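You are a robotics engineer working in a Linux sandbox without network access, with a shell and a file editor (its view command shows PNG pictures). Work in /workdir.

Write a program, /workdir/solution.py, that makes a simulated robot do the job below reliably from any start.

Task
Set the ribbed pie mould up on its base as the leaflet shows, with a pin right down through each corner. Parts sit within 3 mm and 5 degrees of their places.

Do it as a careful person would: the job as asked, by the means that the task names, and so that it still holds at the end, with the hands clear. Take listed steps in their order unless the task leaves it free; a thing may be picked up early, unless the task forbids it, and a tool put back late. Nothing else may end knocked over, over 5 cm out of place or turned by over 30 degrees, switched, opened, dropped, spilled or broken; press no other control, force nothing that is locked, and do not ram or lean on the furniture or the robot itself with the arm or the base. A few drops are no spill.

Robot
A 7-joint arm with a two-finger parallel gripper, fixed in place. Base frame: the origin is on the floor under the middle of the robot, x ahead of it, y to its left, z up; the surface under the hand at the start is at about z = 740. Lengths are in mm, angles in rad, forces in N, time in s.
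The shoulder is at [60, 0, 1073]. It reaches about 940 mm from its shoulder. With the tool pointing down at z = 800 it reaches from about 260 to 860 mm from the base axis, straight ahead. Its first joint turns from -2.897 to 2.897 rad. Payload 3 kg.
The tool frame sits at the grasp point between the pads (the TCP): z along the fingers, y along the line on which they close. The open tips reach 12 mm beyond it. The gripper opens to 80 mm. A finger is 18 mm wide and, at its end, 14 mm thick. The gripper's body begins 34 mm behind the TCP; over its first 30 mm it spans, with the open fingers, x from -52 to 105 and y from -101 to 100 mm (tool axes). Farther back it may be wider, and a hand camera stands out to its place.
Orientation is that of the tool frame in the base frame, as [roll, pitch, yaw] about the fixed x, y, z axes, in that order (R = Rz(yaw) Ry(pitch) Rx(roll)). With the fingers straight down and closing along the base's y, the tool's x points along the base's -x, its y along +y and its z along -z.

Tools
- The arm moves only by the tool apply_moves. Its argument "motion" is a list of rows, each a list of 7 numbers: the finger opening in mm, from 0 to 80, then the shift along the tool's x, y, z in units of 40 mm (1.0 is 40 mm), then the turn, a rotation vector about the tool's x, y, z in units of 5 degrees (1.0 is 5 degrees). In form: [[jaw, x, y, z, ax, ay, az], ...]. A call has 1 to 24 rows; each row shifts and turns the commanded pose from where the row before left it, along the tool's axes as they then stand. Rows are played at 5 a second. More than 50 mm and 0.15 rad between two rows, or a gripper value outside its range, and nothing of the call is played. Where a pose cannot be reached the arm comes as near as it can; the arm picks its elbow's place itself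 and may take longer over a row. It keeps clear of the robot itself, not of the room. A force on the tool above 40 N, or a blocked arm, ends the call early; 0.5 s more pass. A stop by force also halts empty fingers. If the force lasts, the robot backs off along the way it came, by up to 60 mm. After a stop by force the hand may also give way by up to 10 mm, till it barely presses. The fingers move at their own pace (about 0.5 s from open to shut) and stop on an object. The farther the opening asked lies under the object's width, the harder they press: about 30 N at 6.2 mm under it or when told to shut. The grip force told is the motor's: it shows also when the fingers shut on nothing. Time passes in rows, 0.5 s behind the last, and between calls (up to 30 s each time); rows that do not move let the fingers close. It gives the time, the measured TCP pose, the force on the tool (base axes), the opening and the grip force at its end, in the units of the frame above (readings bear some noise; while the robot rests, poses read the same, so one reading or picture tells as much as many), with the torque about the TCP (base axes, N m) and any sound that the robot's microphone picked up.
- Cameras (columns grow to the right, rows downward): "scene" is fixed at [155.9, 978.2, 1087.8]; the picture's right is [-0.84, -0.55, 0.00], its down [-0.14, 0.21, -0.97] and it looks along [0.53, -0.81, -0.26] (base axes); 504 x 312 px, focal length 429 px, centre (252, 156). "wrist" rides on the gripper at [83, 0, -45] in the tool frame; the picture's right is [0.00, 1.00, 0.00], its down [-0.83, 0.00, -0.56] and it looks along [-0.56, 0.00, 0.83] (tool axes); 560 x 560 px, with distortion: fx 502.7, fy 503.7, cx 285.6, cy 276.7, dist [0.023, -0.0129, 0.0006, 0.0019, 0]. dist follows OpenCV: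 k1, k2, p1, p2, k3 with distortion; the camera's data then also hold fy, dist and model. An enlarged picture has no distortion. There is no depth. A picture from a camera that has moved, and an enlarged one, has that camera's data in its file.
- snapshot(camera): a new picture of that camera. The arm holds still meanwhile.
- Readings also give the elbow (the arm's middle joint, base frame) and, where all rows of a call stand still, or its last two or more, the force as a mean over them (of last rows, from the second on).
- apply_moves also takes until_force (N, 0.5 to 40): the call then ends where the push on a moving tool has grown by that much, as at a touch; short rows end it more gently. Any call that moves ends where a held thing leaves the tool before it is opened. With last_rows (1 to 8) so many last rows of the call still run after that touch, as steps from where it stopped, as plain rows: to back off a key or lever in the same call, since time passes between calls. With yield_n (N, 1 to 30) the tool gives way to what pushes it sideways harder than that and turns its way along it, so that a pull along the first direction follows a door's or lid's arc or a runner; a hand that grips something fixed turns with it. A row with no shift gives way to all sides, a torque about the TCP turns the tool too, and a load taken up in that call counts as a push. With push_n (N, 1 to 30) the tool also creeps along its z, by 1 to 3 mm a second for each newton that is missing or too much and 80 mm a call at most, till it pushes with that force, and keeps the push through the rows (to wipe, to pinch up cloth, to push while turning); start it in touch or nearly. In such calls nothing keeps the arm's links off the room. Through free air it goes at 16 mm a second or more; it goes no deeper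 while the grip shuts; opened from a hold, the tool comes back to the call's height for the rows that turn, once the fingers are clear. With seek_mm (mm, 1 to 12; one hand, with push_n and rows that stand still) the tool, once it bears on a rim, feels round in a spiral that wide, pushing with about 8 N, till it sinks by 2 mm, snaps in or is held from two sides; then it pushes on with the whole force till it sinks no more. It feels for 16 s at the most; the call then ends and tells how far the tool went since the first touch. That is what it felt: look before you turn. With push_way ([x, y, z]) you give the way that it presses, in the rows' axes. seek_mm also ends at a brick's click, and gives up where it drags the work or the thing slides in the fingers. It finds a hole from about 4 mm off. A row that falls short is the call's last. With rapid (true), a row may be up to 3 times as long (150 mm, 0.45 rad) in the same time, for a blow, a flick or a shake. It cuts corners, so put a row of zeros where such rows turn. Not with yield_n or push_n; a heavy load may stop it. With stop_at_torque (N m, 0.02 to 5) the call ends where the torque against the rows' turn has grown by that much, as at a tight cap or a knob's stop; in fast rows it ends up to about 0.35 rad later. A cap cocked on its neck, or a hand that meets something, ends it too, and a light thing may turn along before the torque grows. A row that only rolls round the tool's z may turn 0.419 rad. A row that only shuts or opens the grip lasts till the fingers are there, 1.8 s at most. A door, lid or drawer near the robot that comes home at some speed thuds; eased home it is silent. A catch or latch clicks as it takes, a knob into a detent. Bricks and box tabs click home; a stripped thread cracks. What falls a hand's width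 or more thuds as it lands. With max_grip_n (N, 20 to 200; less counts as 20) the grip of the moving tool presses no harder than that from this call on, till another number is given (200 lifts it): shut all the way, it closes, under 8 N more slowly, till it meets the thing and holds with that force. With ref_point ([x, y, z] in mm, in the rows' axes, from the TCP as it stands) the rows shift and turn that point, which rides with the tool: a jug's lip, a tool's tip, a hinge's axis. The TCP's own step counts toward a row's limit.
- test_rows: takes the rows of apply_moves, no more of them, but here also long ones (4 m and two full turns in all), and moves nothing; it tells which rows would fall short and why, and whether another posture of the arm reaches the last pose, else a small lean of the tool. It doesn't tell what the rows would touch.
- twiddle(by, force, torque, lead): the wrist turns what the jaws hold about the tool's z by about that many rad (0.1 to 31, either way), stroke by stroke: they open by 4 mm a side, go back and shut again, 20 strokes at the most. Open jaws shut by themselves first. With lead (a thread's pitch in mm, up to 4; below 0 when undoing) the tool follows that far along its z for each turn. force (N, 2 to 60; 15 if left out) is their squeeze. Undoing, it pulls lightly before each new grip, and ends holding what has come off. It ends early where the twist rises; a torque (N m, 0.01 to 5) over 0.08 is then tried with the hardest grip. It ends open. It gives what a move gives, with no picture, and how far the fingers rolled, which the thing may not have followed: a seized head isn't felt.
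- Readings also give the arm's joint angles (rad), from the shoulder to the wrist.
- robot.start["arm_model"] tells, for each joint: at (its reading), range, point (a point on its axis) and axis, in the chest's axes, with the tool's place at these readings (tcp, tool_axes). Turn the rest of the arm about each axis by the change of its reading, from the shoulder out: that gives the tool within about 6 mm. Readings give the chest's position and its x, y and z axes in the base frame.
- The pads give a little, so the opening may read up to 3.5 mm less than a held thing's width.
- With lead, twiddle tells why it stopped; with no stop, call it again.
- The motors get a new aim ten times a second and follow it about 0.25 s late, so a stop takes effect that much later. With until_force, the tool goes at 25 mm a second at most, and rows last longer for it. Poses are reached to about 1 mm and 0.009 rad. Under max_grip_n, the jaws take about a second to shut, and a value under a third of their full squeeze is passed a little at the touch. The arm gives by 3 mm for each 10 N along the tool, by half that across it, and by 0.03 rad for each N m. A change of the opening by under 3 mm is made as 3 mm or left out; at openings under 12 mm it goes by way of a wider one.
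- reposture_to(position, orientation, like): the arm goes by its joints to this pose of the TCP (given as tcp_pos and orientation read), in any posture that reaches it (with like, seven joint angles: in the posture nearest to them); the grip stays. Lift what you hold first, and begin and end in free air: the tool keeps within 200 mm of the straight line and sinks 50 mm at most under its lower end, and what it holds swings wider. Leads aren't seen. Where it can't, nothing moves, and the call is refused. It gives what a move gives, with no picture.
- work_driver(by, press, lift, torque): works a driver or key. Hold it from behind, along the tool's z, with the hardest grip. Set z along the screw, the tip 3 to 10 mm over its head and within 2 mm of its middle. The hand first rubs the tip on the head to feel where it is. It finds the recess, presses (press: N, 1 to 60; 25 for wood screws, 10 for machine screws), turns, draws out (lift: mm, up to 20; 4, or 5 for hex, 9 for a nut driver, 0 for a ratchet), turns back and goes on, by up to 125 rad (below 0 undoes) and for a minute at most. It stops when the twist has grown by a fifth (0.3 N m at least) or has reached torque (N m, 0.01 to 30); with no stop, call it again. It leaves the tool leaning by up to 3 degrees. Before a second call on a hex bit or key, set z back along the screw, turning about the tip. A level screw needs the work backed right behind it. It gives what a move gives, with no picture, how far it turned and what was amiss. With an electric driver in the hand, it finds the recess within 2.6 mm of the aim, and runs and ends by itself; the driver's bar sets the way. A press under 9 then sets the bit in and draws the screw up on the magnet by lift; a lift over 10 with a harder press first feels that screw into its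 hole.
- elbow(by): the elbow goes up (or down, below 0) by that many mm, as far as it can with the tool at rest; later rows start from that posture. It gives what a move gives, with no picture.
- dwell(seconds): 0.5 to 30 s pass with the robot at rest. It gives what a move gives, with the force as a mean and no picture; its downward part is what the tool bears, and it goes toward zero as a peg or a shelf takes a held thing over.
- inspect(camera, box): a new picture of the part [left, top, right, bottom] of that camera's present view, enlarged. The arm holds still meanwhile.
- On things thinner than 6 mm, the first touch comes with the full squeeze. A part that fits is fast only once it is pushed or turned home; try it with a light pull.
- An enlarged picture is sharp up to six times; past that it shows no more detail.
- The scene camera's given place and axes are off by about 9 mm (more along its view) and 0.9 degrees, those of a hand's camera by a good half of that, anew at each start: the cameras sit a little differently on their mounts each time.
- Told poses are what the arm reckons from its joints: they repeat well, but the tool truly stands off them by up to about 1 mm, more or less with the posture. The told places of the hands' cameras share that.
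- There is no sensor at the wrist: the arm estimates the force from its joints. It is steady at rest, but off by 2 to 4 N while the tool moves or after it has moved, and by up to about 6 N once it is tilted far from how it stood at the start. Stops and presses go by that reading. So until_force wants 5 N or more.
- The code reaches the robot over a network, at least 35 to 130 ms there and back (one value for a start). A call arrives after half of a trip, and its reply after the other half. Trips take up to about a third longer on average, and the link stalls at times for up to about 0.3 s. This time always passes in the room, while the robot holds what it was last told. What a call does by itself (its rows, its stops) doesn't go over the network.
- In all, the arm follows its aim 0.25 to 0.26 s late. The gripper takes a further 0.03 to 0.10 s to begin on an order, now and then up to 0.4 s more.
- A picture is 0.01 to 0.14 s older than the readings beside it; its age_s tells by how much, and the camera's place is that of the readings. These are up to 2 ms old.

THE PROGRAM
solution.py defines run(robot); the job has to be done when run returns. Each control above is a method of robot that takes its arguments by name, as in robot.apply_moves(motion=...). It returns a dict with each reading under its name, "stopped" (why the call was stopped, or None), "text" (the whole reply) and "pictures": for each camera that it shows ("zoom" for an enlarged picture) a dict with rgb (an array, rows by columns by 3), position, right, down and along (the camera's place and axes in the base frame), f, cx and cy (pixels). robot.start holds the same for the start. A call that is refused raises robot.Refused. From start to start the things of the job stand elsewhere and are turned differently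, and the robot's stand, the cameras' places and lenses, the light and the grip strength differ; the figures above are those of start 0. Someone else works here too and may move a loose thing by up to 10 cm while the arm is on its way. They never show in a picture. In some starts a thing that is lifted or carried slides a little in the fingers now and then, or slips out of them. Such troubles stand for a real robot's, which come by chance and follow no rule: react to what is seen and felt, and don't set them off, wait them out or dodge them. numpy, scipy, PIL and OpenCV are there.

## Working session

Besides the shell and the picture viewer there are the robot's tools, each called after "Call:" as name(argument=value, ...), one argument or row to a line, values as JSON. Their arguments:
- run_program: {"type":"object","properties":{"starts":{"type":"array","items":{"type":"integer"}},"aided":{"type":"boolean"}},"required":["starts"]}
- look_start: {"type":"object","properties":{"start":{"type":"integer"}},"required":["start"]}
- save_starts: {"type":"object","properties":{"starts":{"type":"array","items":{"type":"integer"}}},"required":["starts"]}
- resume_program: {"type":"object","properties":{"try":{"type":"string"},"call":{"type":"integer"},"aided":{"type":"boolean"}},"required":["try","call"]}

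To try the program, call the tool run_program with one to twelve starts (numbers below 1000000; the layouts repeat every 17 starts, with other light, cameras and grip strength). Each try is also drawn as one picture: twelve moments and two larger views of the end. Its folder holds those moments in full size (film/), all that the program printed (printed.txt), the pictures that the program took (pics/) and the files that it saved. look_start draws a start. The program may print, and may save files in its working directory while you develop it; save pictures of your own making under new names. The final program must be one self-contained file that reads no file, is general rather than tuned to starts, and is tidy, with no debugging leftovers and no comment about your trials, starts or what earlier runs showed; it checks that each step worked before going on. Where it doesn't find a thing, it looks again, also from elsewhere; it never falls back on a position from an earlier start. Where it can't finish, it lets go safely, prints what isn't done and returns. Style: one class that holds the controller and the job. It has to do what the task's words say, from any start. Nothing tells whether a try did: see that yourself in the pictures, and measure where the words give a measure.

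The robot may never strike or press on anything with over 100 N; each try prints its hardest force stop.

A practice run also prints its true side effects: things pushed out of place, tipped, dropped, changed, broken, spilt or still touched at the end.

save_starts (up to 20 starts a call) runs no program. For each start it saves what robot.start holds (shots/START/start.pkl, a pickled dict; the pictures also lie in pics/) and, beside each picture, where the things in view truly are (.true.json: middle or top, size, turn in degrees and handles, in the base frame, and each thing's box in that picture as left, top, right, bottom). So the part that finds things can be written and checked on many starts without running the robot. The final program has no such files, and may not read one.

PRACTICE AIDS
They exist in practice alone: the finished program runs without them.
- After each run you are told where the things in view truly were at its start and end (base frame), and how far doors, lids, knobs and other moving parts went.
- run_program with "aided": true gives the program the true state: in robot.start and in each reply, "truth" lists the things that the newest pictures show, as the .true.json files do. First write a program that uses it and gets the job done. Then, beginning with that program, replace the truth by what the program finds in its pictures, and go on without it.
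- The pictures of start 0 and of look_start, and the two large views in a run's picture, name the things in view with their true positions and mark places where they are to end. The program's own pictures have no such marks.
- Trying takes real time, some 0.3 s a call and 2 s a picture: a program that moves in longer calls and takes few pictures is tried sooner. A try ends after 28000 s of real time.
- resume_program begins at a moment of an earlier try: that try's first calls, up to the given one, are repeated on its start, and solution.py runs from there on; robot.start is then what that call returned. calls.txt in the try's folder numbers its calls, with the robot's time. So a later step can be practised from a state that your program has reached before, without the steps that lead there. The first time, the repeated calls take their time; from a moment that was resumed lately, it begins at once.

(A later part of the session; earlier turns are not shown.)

Call:
run_program(
  starts=[1003,1004,1005,1006,1007,1008,1009,1010,1011,1012],
)

```text
start 1003: the program ran to its end; ended at 393 s after 254 calls; force stops 0; side effects: none; picture: runs/047_start1003/film.png
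truly, at the start (base frame, mm): mould base middle [560.0, 241.0, 744.0], turned -21.0 degrees; mould end middle [440.0, 73.0, 771.0], turned -92.0 degrees; mould side middle [533.0, 512.0, 771.0], turned -56.0 degrees; mould end middle [580.0, 19.0, 771.0], turned -94.0 degrees; mould side middle [705.0, 503.0, 771.0], turned -89.0 degrees; brass ring pin middle [675.0, 61.0, 790.0], turned -77.0 degrees; brass ring pin middle [686.0, 18.0, 790.0], turned -77.0 degrees; brass ring pin middle [695.0, -26.0, 790.0], turned -77.0 degrees; brass ring pin middle [706.0, -70.0, 790.0], turned -77.0 degrees
truly, at the end (base frame, mm): mould base middle [560.0, 241.0, 744.0], turned -21.0 degrees; mould end middle [476.0, 274.0, 774.0], turned 69.0 degrees; mould side middle [574.0, 275.0, 774.0], turned -21.0 degrees; mould end middle [645.0, 210.0, 774.0], turned 69.0 degrees; mould side middle [548.0, 208.0, 774.0], turned -21.0 degrees; brass ring pin middle [632.0, 175.0, 787.0], turned -21.0 degrees; brass ring pin middle [464.0, 240.0, 787.0], turned 159.0 degrees; brass ring pin middle [490.0, 307.0, 787.0], turned 159.0 degrees; brass ring pin middle [657.0, 243.0, 787.0], turned -21.0 degrees; pin holder middle [689.0, -4.0, 758.0], turned -77.0 degrees; leaflet middle [884.0, 286.0, 873.0], turned -99.0 degrees
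The mould is set up.

start 1004: the program ran to its end; ended at 400 s after 259 calls; force stops 0; side effects: none; picture: runs/047_start1004/film.png
truly, at the start (base frame, mm): mould base middle [619.0, 313.0, 744.0], turned -155.0 degrees; mould end middle [695.0, 57.0, 771.0], turned -92.0 degrees; mould side middle [533.0, 570.0, 771.0], turned -88.0 degrees; mould end middle [556.0, 115.0, 771.0], turned -51.0 degrees; mould side middle [677.0, 538.0, 771.0], turned -85.0 degrees; brass ring pin middle [810.0, 168.0, 790.0], turned -77.0 degrees; brass ring pin middle [821.0, 124.0, 790.0], turned -77.0 degrees; brass ring pin middle [830.0, 80.0, 790.0], turned -77.0 degrees; brass ring pin middle [841.0, 36.0, 790.0], turned -77.0 degrees
truly, at the end (base frame, mm): mould base middle [619.0, 313.0, 744.0], turned -155.0 degrees; mould end middle [537.0, 276.0, 774.0], turned -66.0 degrees; mould side middle [633.0, 281.0, 774.0], turned -155.0 degrees; mould end middle [700.0, 352.0, 774.0], turned 114.0 degrees; mould side middle [604.0, 346.0, 774.0], turned -155.0 degrees; brass ring pin middle [551.0, 242.0, 787.0], turned -155.0 degrees; brass ring pin middle [715.0, 319.0, 787.0], turned -155.0 degrees; brass ring pin middle [522.0, 308.0, 787.0], turned -155.0 degrees; brass ring pin middle [685.0, 384.0, 787.0], turned 25.0 degrees; pin holder middle [825.0, 101.0, 758.0], turned -77.0 degrees; leaflet middle [1056.0, 293.0, 873.0], turned -89.0 degrees
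The mould is set up.

start 1005: the program ran to its end; ended at 407 s after 255 calls; force stops 0; side effects: none; picture: runs/047_start1005/film.png
truly, at the start (base frame, mm): mould base middle [620.0, 324.0, 744.0], turned 177.0 degrees; mould end middle [536.0, 180.0, 771.0], turned -123.0 degrees; mould side middle [455.0, 500.0, 771.0], turned -54.0 degrees; mould end middle [555.0, 60.0, 771.0], turned -64.0 degrees; mould side middle [683.0, 592.0, 771.0], turned -113.0 degrees; brass ring pin middle [676.0, 153.0, 790.0], turned -78.0 degrees; brass ring pin middle [686.0, 109.0, 790.0], turned -78.0 degrees; brass ring pin middle [695.0, 65.0, 790.0], turned -78.0 degrees; brass ring pin middle [706.0, 22.0, 790.0], turned -78.0 degrees
truly, at the end (base frame, mm): mould base middle [620.0, 324.0, 744.0], turned 177.0 degrees; mould end middle [710.0, 319.0, 774.0], turned -93.0 degrees; mould side middle [622.0, 360.0, 774.0], turned -3.0 degrees; mould end middle [530.0, 329.0, 774.0], turned 87.0 degrees; mould side middle [618.0, 288.0, 774.0], turned -3.0 degrees; brass ring pin middle [707.0, 283.0, 787.0], turned -3.0 degrees; brass ring pin middle [712.0, 355.0, 787.0], turned -3.0 degrees; brass ring pin middle [533.0, 365.0, 787.0], turned -4.0 degrees; brass ring pin middle [527.0, 293.0, 787.0], turned -3.0 degrees; pin holder middle [690.0, 87.0, 758.0], turned -78.0 degrees; leaflet middle [943.0, 361.0, 873.0], turned -102.0 degrees
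The mould is set up.

start 1006: the program ran to its end; ended at 484 s after 289 calls; force stops 0; side effects: none; picture: runs/047_start1006/film.png
truly, at the start (base frame, mm): mould base middle [556.0, 213.0, 744.0], turned 155.0 degrees; mould end middle [524.0, 46.0, 771.0], turned -84.0 degrees; mould side middle [616.0, 490.0, 771.0], turned -96.0 degrees; mould end middle [471.0, -18.0, 771.0], turned -73.0 degrees; mould side middle [766.0, 329.0, 771.0], turned -70.0 degrees; brass ring pin middle [676.0, 16.0, 790.0], turned -64.0 degrees; brass ring pin middle [696.0, -25.0, 790.0], turned -64.0 degrees; brass ring pin middle [715.0, -66.0, 790.0], turned -64.0 degrees; brass ring pin middle [735.0, -106.0, 790.0], turned -64.0 degrees; pin holder middle [705.0, -46.0, 758.0], turned -64.0 degrees
truly, at the end (base frame, mm): mould base middle [557.0, 212.0, 744.0], turned 155.0 degrees; mould end middle [638.0, 174.0, 774.0], turned -116.0 degrees; mould side middle [540.0, 181.0, 774.0], turned -25.0 degrees; mould end middle [475.0, 251.0, 774.0], turned -117.0 degrees; mould side middle [573.0, 244.0, 774.0], turned -25.0 degrees; brass ring pin middle [458.0, 218.0, 787.0], turned 154.0 degrees; brass ring pin middle [621.0, 142.0, 787.0], turned -25.0 degrees; brass ring pin middle [654.0, 207.0, 787.0], turned -26.0 degrees; brass ring pin middle [491.0, 283.0, 787.0], turned -25.0 degrees; pin holder middle [705.0, -46.0, 758.0], turned -64.0 degrees
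The mould is set up.

start 1007: the program ran to its end; ended at 446 s after 285 calls; force stops 0; side effects: none; picture: runs/047_start1007/film.png
truly, at the start (base frame, mm): mould base middle [584.0, 276.0, 744.0], turned 6.0 degrees; mould end middle [522.0, 141.0, 771.0], turned -127.0 degrees; mould side middle [548.0, 518.0, 771.0], turned -58.0 degrees; mould end middle [589.0, 58.0, 771.0], turned -89.0 degrees; mould side middle [708.0, 552.0, 771.0], turned -64.0 degrees; brass ring pin middle [669.0, 99.0, 790.0], turned -70.0 degrees; brass ring pin middle [686.0, 57.0, 790.0], turned -70.0 degrees; brass ring pin middle [700.0, 15.0, 790.0], turned -70.0 degrees; brass ring pin middle [716.0, -27.0, 790.0], turned -70.0 degrees; pin holder middle [692.0, 35.0, 758.0], turned -70.0 degrees
truly, at the end (base frame, mm): mould base middle [584.0, 276.0, 744.0], turned 6.0 degrees; mould end middle [496.0, 265.0, 774.0], turned -83.0 degrees; mould side middle [589.0, 240.0, 774.0], turned -173.0 degrees; mould end middle [674.0, 287.0, 774.0], turned 96.0 degrees; mould side middle [581.0, 312.0, 774.0], turned -173.0 degrees; brass ring pin middle [679.0, 250.0, 787.0], turned 6.0 degrees; brass ring pin middle [499.0, 230.0, 787.0], turned 6.0 degrees; brass ring pin middle [670.0, 322.0, 787.0], turned 7.0 degrees; brass ring pin middle [491.0, 301.0, 787.0], turned 7.0 degrees; pin holder middle [692.0, 35.0, 758.0], turned -70.0 degrees; leaflet middle [936.0, 200.0, 873.0], turned -106.0 degrees
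Setback: the end slipped out of the fingers.
The mould is set up.

start 1008: the program ran to its end; ended at 851 s after 466 calls; force stops 0; side effects: none; picture: runs/047_start1008/film.png
truly, at the start (base frame, mm): mould base middle [542.0, 292.0, 744.0], turned 134.0 degrees; mould end middle [502.0, 79.0, 771.0], turned -98.0 degrees; mould side middle [557.0, 590.0, 771.0], turned -105.0 degrees; mould end middle [647.0, 69.0, 771.0], turned -86.0 degrees; mould side middle [645.0, 601.0, 771.0], turned -84.0 degrees; brass ring pin middle [779.0, 129.0, 790.0], turned -117.0 degrees; brass ring pin middle [759.0, 89.0, 790.0], turned -117.0 degrees; brass ring pin middle [738.0, 49.0, 790.0], turned -117.0 degrees; brass ring pin middle [718.0, 9.0, 790.0], turned -117.0 degrees
truly, at the end (base frame, mm): mould base middle [539.0, 289.0, 744.0], turned 134.0 degrees; mould end middle [601.0, 223.0, 774.0], turned -136.0 degrees; mould side middle [565.0, 314.0, 774.0], turned -47.0 degrees; mould end middle [477.0, 355.0, 774.0], turned -135.0 degrees; mould side middle [514.0, 263.0, 774.0], turned -47.0 degrees; brass ring pin middle [453.0, 329.0, 787.0], turned 133.0 degrees; brass ring pin middle [503.0, 380.0, 787.0], turned -47.0 degrees; brass ring pin middle [576.0, 197.0, 787.0], turned 133.0 degrees; brass ring pin middle [626.0, 249.0, 787.0], turned 134.0 degrees; pin holder middle [747.0, 69.0, 758.0], turned -117.0 degrees
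Setback: the end slipped out of the fingers.
Setback: the end slipped out of the fingers.
Setback: the end slipped out of the fingers.
Setback: the end slipped out of the fingers.
Setback: the end slipped out of the fingers.
Setback: the pin slipped out of the fingers.
The mould is set up.

start 1009: the program ran to its end; ended at 944 s after 484 calls; force stops 0; side effects: none; picture: runs/047_start1009/film.png
truly, at the start (base frame, mm): mould base middle [593.0, 174.0, 744.0], turned 88.0 degrees; mould end middle [730.0, -53.0, 771.0], turned -83.0 degrees; mould side middle [610.0, 406.0, 771.0], turned -72.0 degrees; mould end middle [672.0, -43.0, 771.0], turned -83.0 degrees; mould side middle [785.0, 356.0, 771.0], turned -129.0 degrees; brass ring pin middle [853.0, 110.0, 790.0], turned -114.0 degrees; brass ring pin middle [835.0, 68.0, 790.0], turned -114.0 degrees; brass ring pin middle [817.0, 27.0, 790.0], turned -114.0 degrees; brass ring pin middle [799.0, -14.0, 790.0], turned -114.0 degrees
truly, at the end (base frame, mm): mould base middle [593.0, 178.0, 744.0], turned 88.0 degrees; mould end middle [597.0, 268.0, 774.0], turned 179.0 degrees; mould side middle [630.0, 178.0, 774.0], turned -92.0 degrees; mould end middle [590.0, 88.0, 774.0], turned 179.0 degrees; mould side middle [557.0, 179.0, 774.0], turned -92.0 degrees; brass ring pin middle [561.0, 269.0, 787.0], turned -92.0 degrees; brass ring pin middle [633.0, 268.0, 787.0], turned -93.0 degrees; brass ring pin middle [626.0, 87.0, 787.0], turned -92.0 degrees; brass ring pin middle [554.0, 89.0, 787.0], turned -92.0 degrees; pin holder middle [828.0, 46.0, 758.0], turned -116.0 degrees
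Setback: the end slipped out of the fingers.
Setback: the end slipped out of the fingers.
Setback: the end slipped out of the fingers.
Setback: the end is not where it was.
Setback: the end slipped out of the fingers.
The mould is set up.

start 1010: the program ran to its end; ended at 416 s after 280 calls; force stops 0; side effects: none; picture: runs/047_start1010/film.png
truly, at the start (base frame, mm): mould base middle [636.0, 259.0, 744.0], turned 58.0 degrees; mould end middle [465.0, 40.0, 771.0], turned -117.0 degrees; mould side middle [585.0, 528.0, 771.0], turned -105.0 degrees; mould end middle [628.0, 24.0, 771.0], turned -92.0 degrees; mould side middle [691.0, 543.0, 771.0], turned -113.0 degrees; brass ring pin middle [768.0, 62.0, 790.0], turned -94.0 degrees; brass ring pin middle [765.0, 17.0, 790.0], turned -94.0 degrees; brass ring pin middle [761.0, -28.0, 790.0], turned -94.0 degrees; brass ring pin middle [759.0, -72.0, 790.0], turned -94.0 degrees
truly, at the end (base frame, mm): mould base middle [636.0, 259.0, 744.0], turned 58.0 degrees; mould end middle [683.0, 335.0, 774.0], turned -32.0 degrees; mould side middle [666.0, 240.0, 774.0], turned -122.0 degrees; mould end middle [589.0, 182.0, 774.0], turned 149.0 degrees; mould side middle [605.0, 277.0, 774.0], turned -122.0 degrees; brass ring pin middle [714.0, 317.0, 787.0], turned -122.0 degrees; brass ring pin middle [620.0, 164.0, 787.0], turned -122.0 degrees; brass ring pin middle [558.0, 200.0, 787.0], turned -122.0 degrees; brass ring pin middle [652.0, 354.0, 787.0], turned -122.0 degrees; pin holder middle [762.0, -6.0, 758.0], turned -94.0 degrees; leaflet middle [985.0, 300.0, 873.0], turned -88.0 degrees
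The mould is set up.

start 1011: the program ran to its end; ended at 427 s after 286 calls; force stops 0; side effects: none; picture: runs/047_start1011/film.png
truly, at the start (base frame, mm): mould base middle [698.0, 116.0, 744.0], turned -21.0 degrees; mould end middle [428.0, 34.0, 771.0], turned -103.0 degrees; mould side middle [561.0, 373.0, 771.0], turned -86.0 degrees; mould end middle [515.0, -53.0, 771.0], turned -98.0 degrees; mould side middle [640.0, 419.0, 771.0], turned -82.0 degrees; brass ring pin middle [712.0, -43.0, 790.0], turned -86.0 degrees; brass ring pin middle [716.0, -88.0, 790.0], turned -86.0 degrees; brass ring pin middle [718.0, -133.0, 790.0], turned -86.0 degrees; brass ring pin middle [722.0, -177.0, 790.0], turned -86.0 degrees
truly, at the end (base frame, mm): mould base middle [698.0, 116.0, 744.0], turned -21.0 degrees; mould end middle [782.0, 84.0, 774.0], turned -111.0 degrees; mould side middle [685.0, 82.0, 774.0], turned 159.0 degrees; mould end middle [614.0, 149.0, 774.0], turned -111.0 degrees; mould side middle [710.0, 150.0, 774.0], turned -21.0 degrees; brass ring pin middle [600.0, 115.0, 787.0], turned -21.0 degrees; brass ring pin middle [769.0, 50.0, 787.0], turned -21.0 degrees; brass ring pin middle [627.0, 182.0, 787.0], turned -21.0 degrees; brass ring pin middle [794.0, 118.0, 787.0], turned 159.0 degrees; pin holder middle [716.0, -111.0, 758.0], turned -86.0 degrees; leaflet middle [959.0, 136.0, 873.0], turned -88.0 degrees
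The mould is set up.

start 1012: the program ran to its end; ended at 1350 s after 681 calls; force stops 1, the hardest at 40 N; side effects: none; picture: runs/047_start1012/film.png
truly, at the start (base frame, mm): mould base middle [382.0, 444.0, 744.0], turned -5.0 degrees; mould end middle [546.0, 314.0, 771.0], turned -31.0 degrees; mould side middle [283.0, 728.0, 771.0], turned -52.0 degrees; mould end middle [573.0, 346.0, 771.0], turned -39.0 degrees; mould side middle [388.0, 690.0, 771.0], turned -42.0 degrees; brass ring pin middle [568.0, 519.0, 790.0], turned -20.0 degrees; brass ring pin middle [611.0, 504.0, 790.0], turned -20.0 degrees; brass ring pin middle [653.0, 488.0, 790.0], turned -20.0 degrees; brass ring pin middle [695.0, 474.0, 790.0], turned -20.0 degrees
truly, at the end (base frame, mm): mould base middle [380.0, 445.0, 744.0], turned -5.0 degrees; mould end middle [469.0, 438.0, 774.0], turned -94.0 degrees; mould side middle [377.0, 410.0, 774.0], turned -5.0 degrees; mould end middle [290.0, 453.0, 774.0], turned -93.0 degrees; mould side middle [381.0, 482.0, 774.0], turned -5.0 degrees; brass ring pin middle [288.0, 417.0, 787.0], turned -4.0 degrees; brass ring pin middle [472.0, 474.0, 787.0], turned 176.0 degrees; brass ring pin middle [467.0, 402.0, 787.0], turned 175.0 degrees; brass ring pin middle [291.0, 489.0, 787.0], turned -5.0 degrees; pin holder middle [632.0, 497.0, 758.0], turned -19.0 degrees
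Setback: the end slipped out of the fingers.
Setback: the end is not where it was.
Setback: the end is not where it was.
Setback: the end slipped out of the fingers.
Setback: the pin slipped out of the fingers.
The mould is set up.
```

```bash
cd /workdir && cmp solution.py final_v1.py && cat > dev/score2.py <<'E'
import numpy as np
# start: base(x,y,yaw), ends, sides (x,y,yaw), pins (x,y); heights were 744 / 774 / 774 / 787 throughout
D={
1003:((560,241,-21),[(476,274,69),(645,210,69)],[(574,275,-21),(548,208,-21)],[(632,175),(464,240),(490,307),(657,243)]),
1004:((619,313,-155),[(537,276,-66),(700,352,114)],[(633,281,-155),(604,346,-155)],[(551,242),(715,319),(522,308),(685,384)]),
1005:((620,324,177),[(710,319,-93),(530,329,87)],[(622,360,-3),(618,288,-3)],[(707,283),(712,355),(533,365),(527,293)]),
1006:((557,212,155),[(638,174,-116),(475,251,-117)],[(540,181,-25),(573,244,-25)],[(458,218),(621,142),(654,207),(491,283)]),
1007:((584,276,6),[(496,265,-83),(674,287,96)],[(589,240,-173),(581,312,-173)],[(679,250),(499,230),(670,322),(491,301)]),
1008:((539,289,134),[(601,223,-136),(477,355,-135)],[(565,314,-47),(514,263,-47)],[(453,329),(503,380),(576,197),(626,249)]),
1009:((593,178,88),[(597,268,179),(590,88,179)],[(630,178,-92),(557,179,-92)],[(561,269),(633,268),(626,87),(554,89)]),
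1010:((636,259,58),[(683,335,-32),(589,182,149)],[(666,240,-122),(605,277,-122)],[(714,317),(620,164),(558,200),(652,354)]),
1011:((698,116,-21),[(782,84,-111),(614,149,-111)],[(685,82,159),(710,150,-21)],[(600,115),(769,50),(627,182),(794,118)]),
1012:((380,445,-5),[(469,438,-94),(290,453,-93)],[(377,410,-5),(381,482,-5)],[(288,417),(472,474),(467,402),(291,489)]),
}
for k,(b,E,S,P) in D.items():
    a=np.radians(b[2]); R=np.array([[np.cos(a),np.sin(a)],[-np.sin(a),np.cos(a)]])
    d=[np.linalg.norm(np.abs(R@(np.array(p[:2])-b[:2]))-w) for L,w in ((E,(90,0)),(S,(0,36)),(P,(90,36))) for p in L]
    t=[abs((p[2]-b[2]-w+90)%180-90) for L,w in ((E,90),(S,0)) for p in L]
    print(k,np.round(d,1),'worst mm',round(max(d),1),'deg',max(t))
E
python dev/score2.py; ls runs/047_start1012/film | head -20
```

```text
1003 [0.7 1.6 1.2 1.1 0.9 1.  1.1 0.6] worst mm 1.6 deg 0
1004 [1.1 1.1 1.4 0.4 1.7 1.  0.5 0.5] worst mm 1.7 deg 1
1005 [0.3 0.3 0.1 0.1 1.  0.3 1.  1.3] worst mm 1.3 deg 0
1006 [0.6 1.1 2.4 1.  2.3 2.4 0.5 0.5] worst mm 2.4 deg 2
1007 [2.2 1.7 1.3 0.8 1.8 1.1 0.8 1.4] worst mm 2.2 deg 1
1008 [1.4 1.4 0.1 1.3 2.4 1.4 2.3 1.4] worst mm 2.4 deg 1
1009 [0.9 0.2 1.6 0.3 0.9 1.6 0.3 0.3] worst mm 1.6 deg 1
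1010 [0.8 1.  0.5 1.2 0.8 1.2 1.8 1.2] worst mm 1.8 deg 1
1011 [0.3 0.7 0.4 1.  1.1 0.2 0.2 1.1] worst mm 1.1 deg 0
1012 [1.1 0.4 0.9 2.4 0.8 1.3 0.9 2.5] worst mm 2.5 deg 2
00_0s.png
01_41s.png
02_73s.png
03_114s.png
04_208s.png
05_269s.png
06_409s.png
07_576s.png
08_792s.png
09_1089s.png
10_1213s.png
11_1350s.png
```

View /workdir/runs/047_start1012/film.png

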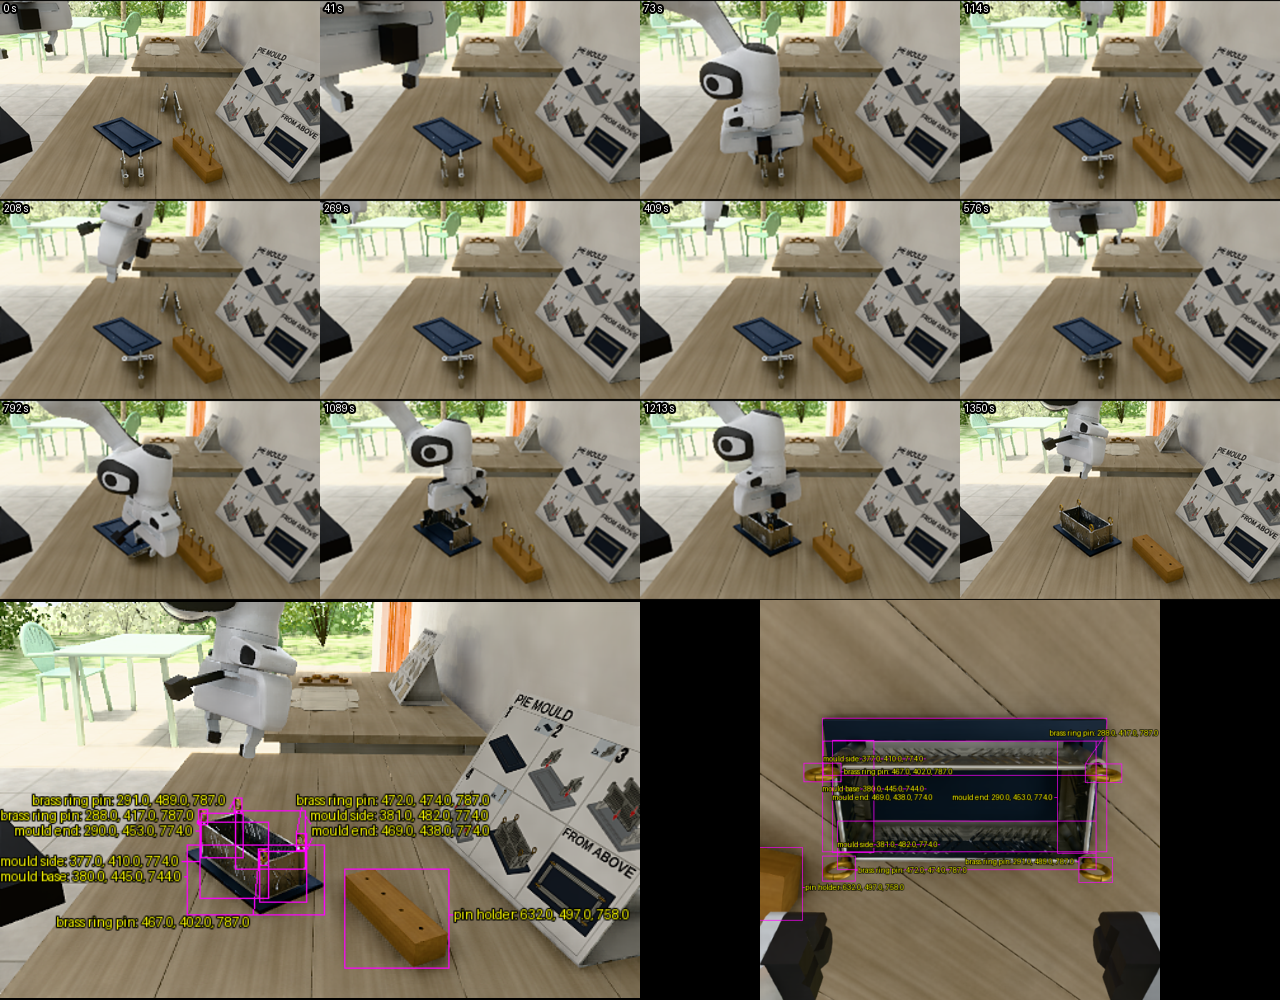

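```bash
cd /workdir && python - <<'E'
import cv2,numpy as np,glob
ims=[]
for s in range(1003,1013):
    f=sorted(glob.glob(f'runs/047_start{s}/pics/*wrist.png'))[-1]
    im=cv2.imread(f)[60:460,60:500].copy(); im=cv2.resize(im,(352,320)); cv2.putText(im,str(s),(5,22),0,0.8,(255,255,255),2); ims.append(im)
ims+=[ims[0]*0]*2
cv2.imwrite('pics/ends047.png',np.vstack([np.hstack(ims[i:i+4]) for i in (0,4,8)]))
E
head -5 runs/047_start1012/calls.txt | cut -c1-250; grep -n -i -E "limit|thud|left the tool" runs/047_start1012/calls.txt | cut -c1-260; ls runs/047_start1012/pics | wc -l; cat runs/047_start1012/printed.txt
```

```text
1 0.1 s snapshot
2 2.8 s apply_moves
3 2.9 s snapshot
4 4.2 s apply_moves
5 4.3 s snapshot
416
Setback: the end slipped out of the fingers.
Setback: the end is not where it was.
Setback: the end is not where it was.
Setback: the end slipped out of the fingers.
Setback: the pin slipped out of the fingers.
The mould is set up.
```

View /workdir/pics/ends047.png

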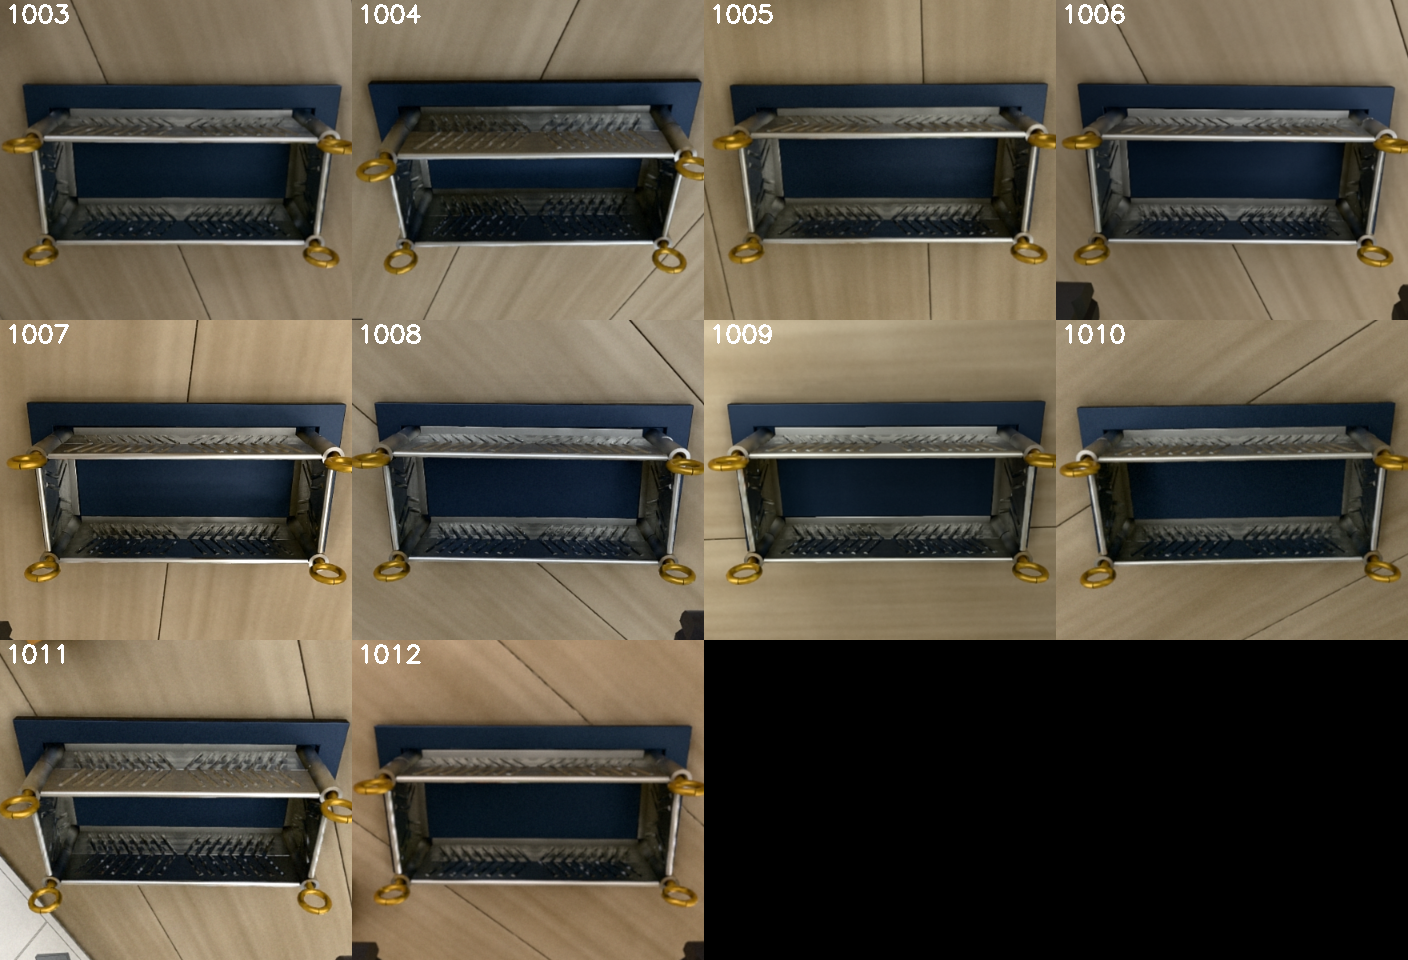

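Call:
run_program(
  starts=[1013,1014,1015,1016,1017,1018,1019,2040,2041,2042,2043,2044],
)

```text
start 1013: the program ran to its end; ended at 442 s after 291 calls; force stops 0; side effects: none; picture: runs/048_start1013/film.png
truly, at the start (base frame, mm): mould base middle [698.0, 177.0, 744.0], turned -176.0 degrees; mould end middle [502.0, 3.0, 771.0], turned -74.0 degrees; mould side middle [565.0, 407.0, 771.0], turned -82.0 degrees; mould end middle [546.0, 124.0, 771.0], turned -93.0 degrees; mould side middle [648.0, 444.0, 771.0], turned -85.0 degrees; brass ring pin middle [680.0, -2.0, 790.0], turned -96.0 degrees; brass ring pin middle [677.0, -46.0, 790.0], turned -96.0 degrees; brass ring pin middle [671.0, -91.0, 790.0], turned -96.0 degrees; brass ring pin middle [668.0, -136.0, 790.0], turned -96.0 degrees; pin holder middle [673.0, -70.0, 758.0], turned -96.0 degrees
truly, at the end (base frame, mm): mould base middle [698.0, 177.0, 744.0], turned -176.0 degrees; mould end middle [788.0, 184.0, 774.0], turned -85.0 degrees; mould side middle [697.0, 214.0, 774.0], turned -176.0 degrees; mould end middle [609.0, 171.0, 774.0], turned -85.0 degrees; mould side middle [703.0, 142.0, 774.0], turned -176.0 degrees; brass ring pin middle [613.0, 135.0, 787.0], turned 4.0 degrees; brass ring pin middle [786.0, 220.0, 787.0], turned -176.0 degrees; brass ring pin middle [606.0, 207.0, 787.0], turned 3.0 degrees; brass ring pin middle [792.0, 148.0, 787.0], turned -176.0 degrees; pin holder middle [673.0, -69.0, 758.0], turned -96.0 degrees; leaflet middle [1007.0, 185.0, 873.0], turned -88.0 degrees
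Setback: the side slipped out of the fingers.
The mould is set up.

start 1014: the program ran to its end; ended at 402 s after 266 calls; force stops 0; side effects: none; picture: runs/048_start1014/film.png
truly, at the start (base frame, mm): mould base middle [597.0, 169.0, 744.0], turned -164.0 degrees; mould end middle [716.0, -62.0, 771.0], turned -121.0 degrees; mould side middle [641.0, 385.0, 771.0], turned -70.0 degrees; mould end middle [635.0, -5.0, 771.0], turned -58.0 degrees; mould side middle [702.0, 491.0, 771.0], turned -89.0 degrees; brass ring pin middle [788.0, 66.0, 790.0], turned -87.0 degrees; brass ring pin middle [791.0, 21.0, 790.0], turned -87.0 degrees; brass ring pin middle [793.0, -23.0, 790.0], turned -87.0 degrees; brass ring pin middle [796.0, -68.0, 790.0], turned -87.0 degrees
truly, at the end (base frame, mm): mould base middle [597.0, 169.0, 744.0], turned -164.0 degrees; mould end middle [683.0, 194.0, 774.0], turned -75.0 degrees; mould side middle [607.0, 134.0, 774.0], turned -164.0 degrees; mould end middle [511.0, 143.0, 774.0], turned -73.0 degrees; mould side middle [586.0, 203.0, 774.0], turned -164.0 degrees; brass ring pin middle [694.0, 159.0, 787.0], turned -163.0 degrees; brass ring pin middle [521.0, 108.0, 787.0], turned 17.0 degrees; brass ring pin middle [673.0, 228.0, 787.0], turned -164.0 degrees; brass ring pin middle [499.0, 178.0, 787.0], turned 16.0 degrees; pin holder middle [791.0, -2.0, 758.0], turned -87.0 degrees; leaflet middle [946.0, 328.0, 873.0], turned -81.0 degrees
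The mould is set up.

start 1015: the program ran to its end; ended at 442 s after 276 calls; force stops 0; side effects: none; picture: runs/048_start1015/film.png
truly, at the start (base frame, mm): mould base middle [589.0, 232.0, 744.0], turned 163.0 degrees; mould end middle [453.0, 5.0, 771.0], turned -115.0 degrees; mould side middle [489.0, 438.0, 771.0], turned -64.0 degrees; mould end middle [578.0, -5.0, 771.0], turned -76.0 degrees; mould side middle [746.0, 411.0, 771.0], turned -91.0 degrees; brass ring pin middle [725.0, 20.0, 790.0], turned -92.0 degrees; brass ring pin middle [724.0, -25.0, 790.0], turned -92.0 degrees; brass ring pin middle [722.0, -70.0, 790.0], turned -92.0 degrees; brass ring pin middle [721.0, -115.0, 790.0], turned -92.0 degrees; pin holder middle [722.0, -48.0, 758.0], turned -92.0 degrees
truly, at the end (base frame, mm): mould base middle [589.0, 232.0, 744.0], turned 163.0 degrees; mould end middle [676.0, 206.0, 774.0], turned -108.0 degrees; mould side middle [601.0, 266.0, 774.0], turned -17.0 degrees; mould end middle [503.0, 259.0, 774.0], turned 72.0 degrees; mould side middle [578.0, 198.0, 774.0], turned -17.0 degrees; brass ring pin middle [663.0, 172.0, 787.0], turned -17.0 degrees; brass ring pin middle [491.0, 225.0, 787.0], turned -17.0 degrees; brass ring pin middle [686.0, 240.0, 787.0], turned -17.0 degrees; brass ring pin middle [515.0, 293.0, 787.0], turned 163.0 degrees; pin holder middle [722.0, -47.0, 758.0], turned -92.0 degrees; leaflet middle [904.0, 327.0, 873.0], turned -82.0 degrees
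Setback: the end slipped out of the fingers.
The mould is set up.

start 1016: the program ran to its end; ended at 413 s after 259 calls; force stops 0; side effects: none; picture: runs/048_start1016/film.png
truly, at the start (base frame, mm): mould base middle [682.0, 258.0, 744.0], turned 149.0 degrees; mould end middle [481.0, 23.0, 771.0], turned -61.0 degrees; mould side middle [558.0, 534.0, 771.0], turned -89.0 degrees; mould end middle [582.0, 48.0, 771.0], turned -63.0 degrees; mould side middle [757.0, 496.0, 771.0], turned -58.0 degrees; brass ring pin middle [760.0, 95.0, 790.0], turned -123.0 degrees; brass ring pin middle [735.0, 57.0, 790.0], turned -123.0 degrees; brass ring pin middle [710.0, 20.0, 790.0], turned -123.0 degrees; brass ring pin middle [686.0, -18.0, 790.0], turned -123.0 degrees
truly, at the end (base frame, mm): mould base middle [683.0, 258.0, 744.0], turned 149.0 degrees; mould end middle [605.0, 304.0, 774.0], turned -121.0 degrees; mould side middle [702.0, 288.0, 774.0], turned -31.0 degrees; mould end middle [760.0, 210.0, 774.0], turned 59.0 degrees; mould side middle [664.0, 226.0, 774.0], turned 149.0 degrees; brass ring pin middle [588.0, 272.0, 787.0], turned 149.0 degrees; brass ring pin middle [741.0, 179.0, 787.0], turned -31.0 degrees; brass ring pin middle [624.0, 334.0, 787.0], turned 149.0 degrees; brass ring pin middle [779.0, 242.0, 787.0], turned -31.0 degrees; pin holder middle [722.0, 39.0, 758.0], turned -123.0 degrees; leaflet middle [1016.0, 195.0, 873.0], turned -90.0 degrees
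The mould is set up.

start 1017: the program ran to its end; ended at 1234 s after 757 calls; force stops 0; side effects: none; picture: runs/048_start1017/film.png
truly, at the start (base frame, mm): mould base middle [535.0, 156.0, 744.0], turned -66.0 degrees; mould end middle [563.0, -85.0, 771.0], turned -78.0 degrees; mould side middle [535.0, 413.0, 771.0], turned -69.0 degrees; mould end middle [695.0, 46.0, 771.0], turned -93.0 degrees; mould side middle [714.0, 396.0, 771.0], turned -62.0 degrees; brass ring pin middle [815.0, 43.0, 790.0], turned -85.0 degrees; brass ring pin middle [820.0, -2.0, 790.0], turned -85.0 degrees; brass ring pin middle [824.0, -47.0, 790.0], turned -85.0 degrees; brass ring pin middle [829.0, -91.0, 790.0], turned -85.0 degrees
truly, at the end (base frame, mm): mould base middle [534.0, 155.0, 744.0], turned -66.0 degrees; mould end middle [570.0, 72.0, 774.0], turned -155.0 degrees; mould side middle [567.0, 169.0, 774.0], turned -67.0 degrees; mould end middle [499.0, 237.0, 774.0], turned -157.0 degrees; mould side middle [502.0, 139.0, 774.0], turned -67.0 degrees; brass ring pin middle [537.0, 57.0, 787.0], turned -67.0 degrees; brass ring pin middle [466.0, 223.0, 787.0], turned 114.0 degrees; brass ring pin middle [532.0, 253.0, 787.0], turned 114.0 degrees; brass ring pin middle [603.0, 87.0, 787.0], turned 113.0 degrees; pin holder middle [818.0, -27.0, 758.0], turned -84.0 degrees
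Setback: the end slipped out of the fingers.
Setback: the pin slipped out of the fingers.
Setback: the pin slipped out of the fingers.
Setback: the pin is not where it was.
Setback: the pin slipped out of the fingers.
Setback: the pin slipped out of the fingers.
The mould is set up.

start 1018: the program ran to its end; ended at 458 s after 290 calls; force stops 0; side effects: none; picture: runs/048_start1018/film.png
truly, at the start (base frame, mm): mould base middle [553.0, 257.0, 744.0], turned -165.0 degrees; mould end middle [550.0, 96.0, 771.0], turned -86.0 degrees; mould side middle [500.0, 515.0, 771.0], turned -94.0 degrees; mould end middle [663.0, 52.0, 771.0], turned -70.0 degrees; mould side middle [749.0, 417.0, 771.0], turned -114.0 degrees; brass ring pin middle [763.0, 207.0, 790.0], turned -69.0 degrees; brass ring pin middle [780.0, 165.0, 790.0], turned -69.0 degrees; brass ring pin middle [795.0, 123.0, 790.0], turned -69.0 degrees; brass ring pin middle [812.0, 81.0, 790.0], turned -69.0 degrees
truly, at the end (base frame, mm): mould base middle [554.0, 257.0, 744.0], turned -164.0 degrees; mould end middle [641.0, 282.0, 774.0], turned -75.0 degrees; mould side middle [565.0, 223.0, 774.0], turned -164.0 degrees; mould end middle [467.0, 233.0, 774.0], turned -75.0 degrees; mould side middle [545.0, 292.0, 774.0], turned -164.0 degrees; brass ring pin middle [632.0, 317.0, 787.0], turned 16.0 degrees; brass ring pin middle [477.0, 198.0, 787.0], turned 16.0 degrees; brass ring pin middle [651.0, 248.0, 787.0], turned 16.0 degrees; brass ring pin middle [458.0, 267.0, 787.0], turned -164.0 degrees; pin holder middle [788.0, 143.0, 758.0], turned -69.0 degrees; leaflet middle [992.0, 252.0, 873.0], turned -93.0 degrees
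The mould is set up.

start 1019: the program ran to its end; ended at 605 s after 375 calls; force stops 0; side effects: none; picture: runs/048_start1019/film.png
truly, at the start (base frame, mm): mould base middle [527.0, 244.0, 744.0], turned -110.0 degrees; mould end middle [681.0, 155.0, 771.0], turned -117.0 degrees; mould side middle [538.0, 510.0, 771.0], turned -69.0 degrees; mould end middle [614.0, 46.0, 771.0], turned -108.0 degrees; mould side middle [679.0, 485.0, 771.0], turned -81.0 degrees; brass ring pin middle [814.0, 155.0, 790.0], turned -102.0 degrees; brass ring pin middle [805.0, 111.0, 790.0], turned -102.0 degrees; brass ring pin middle [794.0, 67.0, 790.0], turned -102.0 degrees; brass ring pin middle [786.0, 23.0, 790.0], turned -102.0 degrees
truly, at the end (base frame, mm): mould base middle [525.0, 245.0, 744.0], turned -110.0 degrees; mould end middle [495.0, 161.0, 774.0], turned 160.0 degrees; mould side middle [560.0, 234.0, 774.0], turned -110.0 degrees; mould end middle [556.0, 330.0, 774.0], turned -19.0 degrees; mould side middle [492.0, 258.0, 774.0], turned -110.0 degrees; brass ring pin middle [461.0, 173.0, 787.0], turned -109.0 degrees; brass ring pin middle [523.0, 343.0, 787.0], turned -110.0 degrees; brass ring pin middle [530.0, 148.0, 787.0], turned -110.0 degrees; brass ring pin middle [590.0, 318.0, 787.0], turned -110.0 degrees; pin holder middle [799.0, 88.0, 758.0], turned -102.0 degrees
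Setback: the end slipped out of the fingers.
Setback: the end slipped out of the fingers.
Setback: the pin slipped out of the fingers.
The mould is set up.

start 2040: the program ran to its end; ended at 411 s after 270 calls; force stops 0; side effects: none; picture: runs/048_start2040/film.png
truly, at the start (base frame, mm): mould base middle [560.0, 241.0, 744.0], turned -21.0 degrees; mould end middle [440.0, 73.0, 771.0], turned -92.0 degrees; mould side middle [533.0, 512.0, 771.0], turned -56.0 degrees; mould end middle [580.0, 19.0, 771.0], turned -94.0 degrees; mould side middle [705.0, 503.0, 771.0], turned -89.0 degrees; brass ring pin middle [675.0, 61.0, 790.0], turned -77.0 degrees; brass ring pin middle [686.0, 18.0, 790.0], turned -77.0 degrees; brass ring pin middle [695.0, -26.0, 790.0], turned -77.0 degrees; brass ring pin middle [706.0, -70.0, 790.0], turned -77.0 degrees; pin holder middle [690.0, -6.0, 758.0], turned -77.0 degrees
truly, at the end (base frame, mm): mould base middle [560.0, 241.0, 744.0], turned -21.0 degrees; mould end middle [477.0, 274.0, 774.0], turned 68.0 degrees; mould side middle [574.0, 275.0, 774.0], turned -21.0 degrees; mould end middle [645.0, 209.0, 774.0], turned 69.0 degrees; mould side middle [548.0, 207.0, 774.0], turned -21.0 degrees; brass ring pin middle [632.0, 175.0, 787.0], turned -21.0 degrees; brass ring pin middle [658.0, 243.0, 787.0], turned -21.0 degrees; brass ring pin middle [464.0, 240.0, 787.0], turned 159.0 degrees; brass ring pin middle [490.0, 307.0, 787.0], turned -21.0 degrees; pin holder middle [690.0, -6.0, 758.0], turned -77.0 degrees; leaflet middle [884.0, 286.0, 873.0], turned -99.0 degrees
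The mould is set up.

start 2041: the program ran to its end; ended at 442 s after 276 calls; force stops 0; side effects: none; picture: runs/048_start2041/film.png
truly, at the start (base frame, mm): mould base middle [619.0, 313.0, 744.0], turned -155.0 degrees; mould end middle [695.0, 57.0, 771.0], turned -92.0 degrees; mould side middle [533.0, 570.0, 771.0], turned -88.0 degrees; mould end middle [556.0, 115.0, 771.0], turned -51.0 degrees; mould side middle [677.0, 538.0, 771.0], turned -85.0 degrees; brass ring pin middle [810.0, 168.0, 790.0], turned -77.0 degrees; brass ring pin middle [821.0, 124.0, 790.0], turned -77.0 degrees; brass ring pin middle [830.0, 80.0, 790.0], turned -77.0 degrees; brass ring pin middle [841.0, 36.0, 790.0], turned -77.0 degrees
truly, at the end (base frame, mm): mould base middle [619.0, 313.0, 744.0], turned -155.0 degrees; mould end middle [701.0, 351.0, 774.0], turned -65.0 degrees; mould side middle [634.0, 280.0, 774.0], turned -155.0 degrees; mould end middle [538.0, 275.0, 774.0], turned 115.0 degrees; mould side middle [604.0, 346.0, 774.0], turned -155.0 degrees; brass ring pin middle [715.0, 318.0, 787.0], turned 25.0 degrees; brass ring pin middle [552.0, 243.0, 787.0], turned 25.0 degrees; brass ring pin middle [522.0, 308.0, 787.0], turned 25.0 degrees; brass ring pin middle [686.0, 384.0, 787.0], turned -155.0 degrees; pin holder middle [825.0, 102.0, 758.0], turned -77.0 degrees; leaflet middle [1056.0, 293.0, 873.0], turned -89.0 degrees
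Setback: the end slipped out of the fingers.
The mould is set up.

start 2042: the program ran to its end; ended at 416 s after 267 calls; force stops 0; side effects: none; picture: runs/048_start2042/film.png
truly, at the start (base frame, mm): mould base middle [620.0, 324.0, 744.0], turned 177.0 degrees; mould end middle [536.0, 180.0, 771.0], turned -123.0 degrees; mould side middle [455.0, 500.0, 771.0], turned -54.0 degrees; mould end middle [555.0, 60.0, 771.0], turned -64.0 degrees; mould side middle [683.0, 592.0, 771.0], turned -113.0 degrees; brass ring pin middle [676.0, 153.0, 790.0], turned -78.0 degrees; brass ring pin middle [686.0, 109.0, 790.0], turned -78.0 degrees; brass ring pin middle [695.0, 65.0, 790.0], turned -78.0 degrees; brass ring pin middle [706.0, 22.0, 790.0], turned -78.0 degrees; pin holder middle [690.0, 86.0, 758.0], turned -78.0 degrees
truly, at the end (base frame, mm): mould base middle [620.0, 324.0, 744.0], turned 177.0 degrees; mould end middle [710.0, 320.0, 774.0], turned -93.0 degrees; mould side middle [622.0, 360.0, 774.0], turned -3.0 degrees; mould end middle [530.0, 330.0, 774.0], turned -92.0 degrees; mould side middle [618.0, 288.0, 774.0], turned -3.0 degrees; brass ring pin middle [711.0, 356.0, 787.0], turned -3.0 degrees; brass ring pin middle [528.0, 293.0, 787.0], turned -3.0 degrees; brass ring pin middle [708.0, 283.0, 787.0], turned -3.0 degrees; brass ring pin middle [532.0, 365.0, 787.0], turned -4.0 degrees; pin holder middle [690.0, 87.0, 758.0], turned -78.0 degrees; leaflet middle [943.0, 361.0, 873.0], turned -102.0 degrees
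The mould is set up.

start 2043: the program ran to its end; ended at 427 s after 265 calls; force stops 0; side effects: none; picture: runs/048_start2043/film.png
truly, at the start (base frame, mm): mould base middle [556.0, 213.0, 744.0], turned 155.0 degrees; mould end middle [524.0, 46.0, 771.0], turned -84.0 degrees; mould side middle [616.0, 490.0, 771.0], turned -96.0 degrees; mould end middle [471.0, -18.0, 771.0], turned -73.0 degrees; mould side middle [766.0, 329.0, 771.0], turned -70.0 degrees; brass ring pin middle [676.0, 16.0, 790.0], turned -64.0 degrees; brass ring pin middle [696.0, -25.0, 790.0], turned -64.0 degrees; brass ring pin middle [715.0, -66.0, 790.0], turned -64.0 degrees; brass ring pin middle [735.0, -106.0, 790.0], turned -64.0 degrees
truly, at the end (base frame, mm): mould base middle [556.0, 213.0, 744.0], turned 155.0 degrees; mould end middle [639.0, 175.0, 774.0], turned 65.0 degrees; mould side middle [542.0, 180.0, 774.0], turned -25.0 degrees; mould end middle [475.0, 251.0, 774.0], turned -114.0 degrees; mould side middle [572.0, 246.0, 774.0], turned -25.0 degrees; brass ring pin middle [491.0, 284.0, 787.0], turned 155.0 degrees; brass ring pin middle [654.0, 207.0, 787.0], turned -25.0 degrees; brass ring pin middle [461.0, 218.0, 787.0], turned 155.0 degrees; brass ring pin middle [624.0, 142.0, 787.0], turned -25.0 degrees; pin holder middle [705.0, -45.0, 758.0], turned -65.0 degrees
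The mould is set up.

start 2044: the program ran to its end; ended at 383 s after 249 calls; force stops 0; side effects: none; picture: runs/048_start2044/film.png
truly, at the start (base frame, mm): mould base middle [584.0, 276.0, 744.0], turned 6.0 degrees; mould end middle [522.0, 141.0, 771.0], turned -127.0 degrees; mould side middle [548.0, 518.0, 771.0], turned -58.0 degrees; mould end middle [589.0, 58.0, 771.0], turned -89.0 degrees; mould side middle [708.0, 552.0, 771.0], turned -64.0 degrees; brass ring pin middle [669.0, 99.0, 790.0], turned -70.0 degrees; brass ring pin middle [686.0, 57.0, 790.0], turned -70.0 degrees; brass ring pin middle [700.0, 15.0, 790.0], turned -70.0 degrees; brass ring pin middle [716.0, -27.0, 790.0], turned -70.0 degrees; pin holder middle [692.0, 35.0, 758.0], turned -70.0 degrees
truly, at the end (base frame, mm): mould base middle [585.0, 276.0, 744.0], turned 6.0 degrees; mould end middle [495.0, 265.0, 774.0], turned -84.0 degrees; mould side middle [589.0, 239.0, 774.0], turned -174.0 degrees; mould end middle [675.0, 285.0, 774.0], turned 97.0 degrees; mould side middle [582.0, 311.0, 774.0], turned -173.0 degrees; brass ring pin middle [500.0, 229.0, 787.0], turned 6.0 degrees; brass ring pin middle [678.0, 249.0, 787.0], turned 6.0 degrees; brass ring pin middle [671.0, 321.0, 787.0], turned 6.0 degrees; brass ring pin middle [492.0, 300.0, 787.0], turned 7.0 degrees; pin holder middle [692.0, 35.0, 758.0], turned -70.0 degrees; leaflet middle [936.0, 200.0, 873.0], turned -106.0 degrees
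The mould is set up.
```

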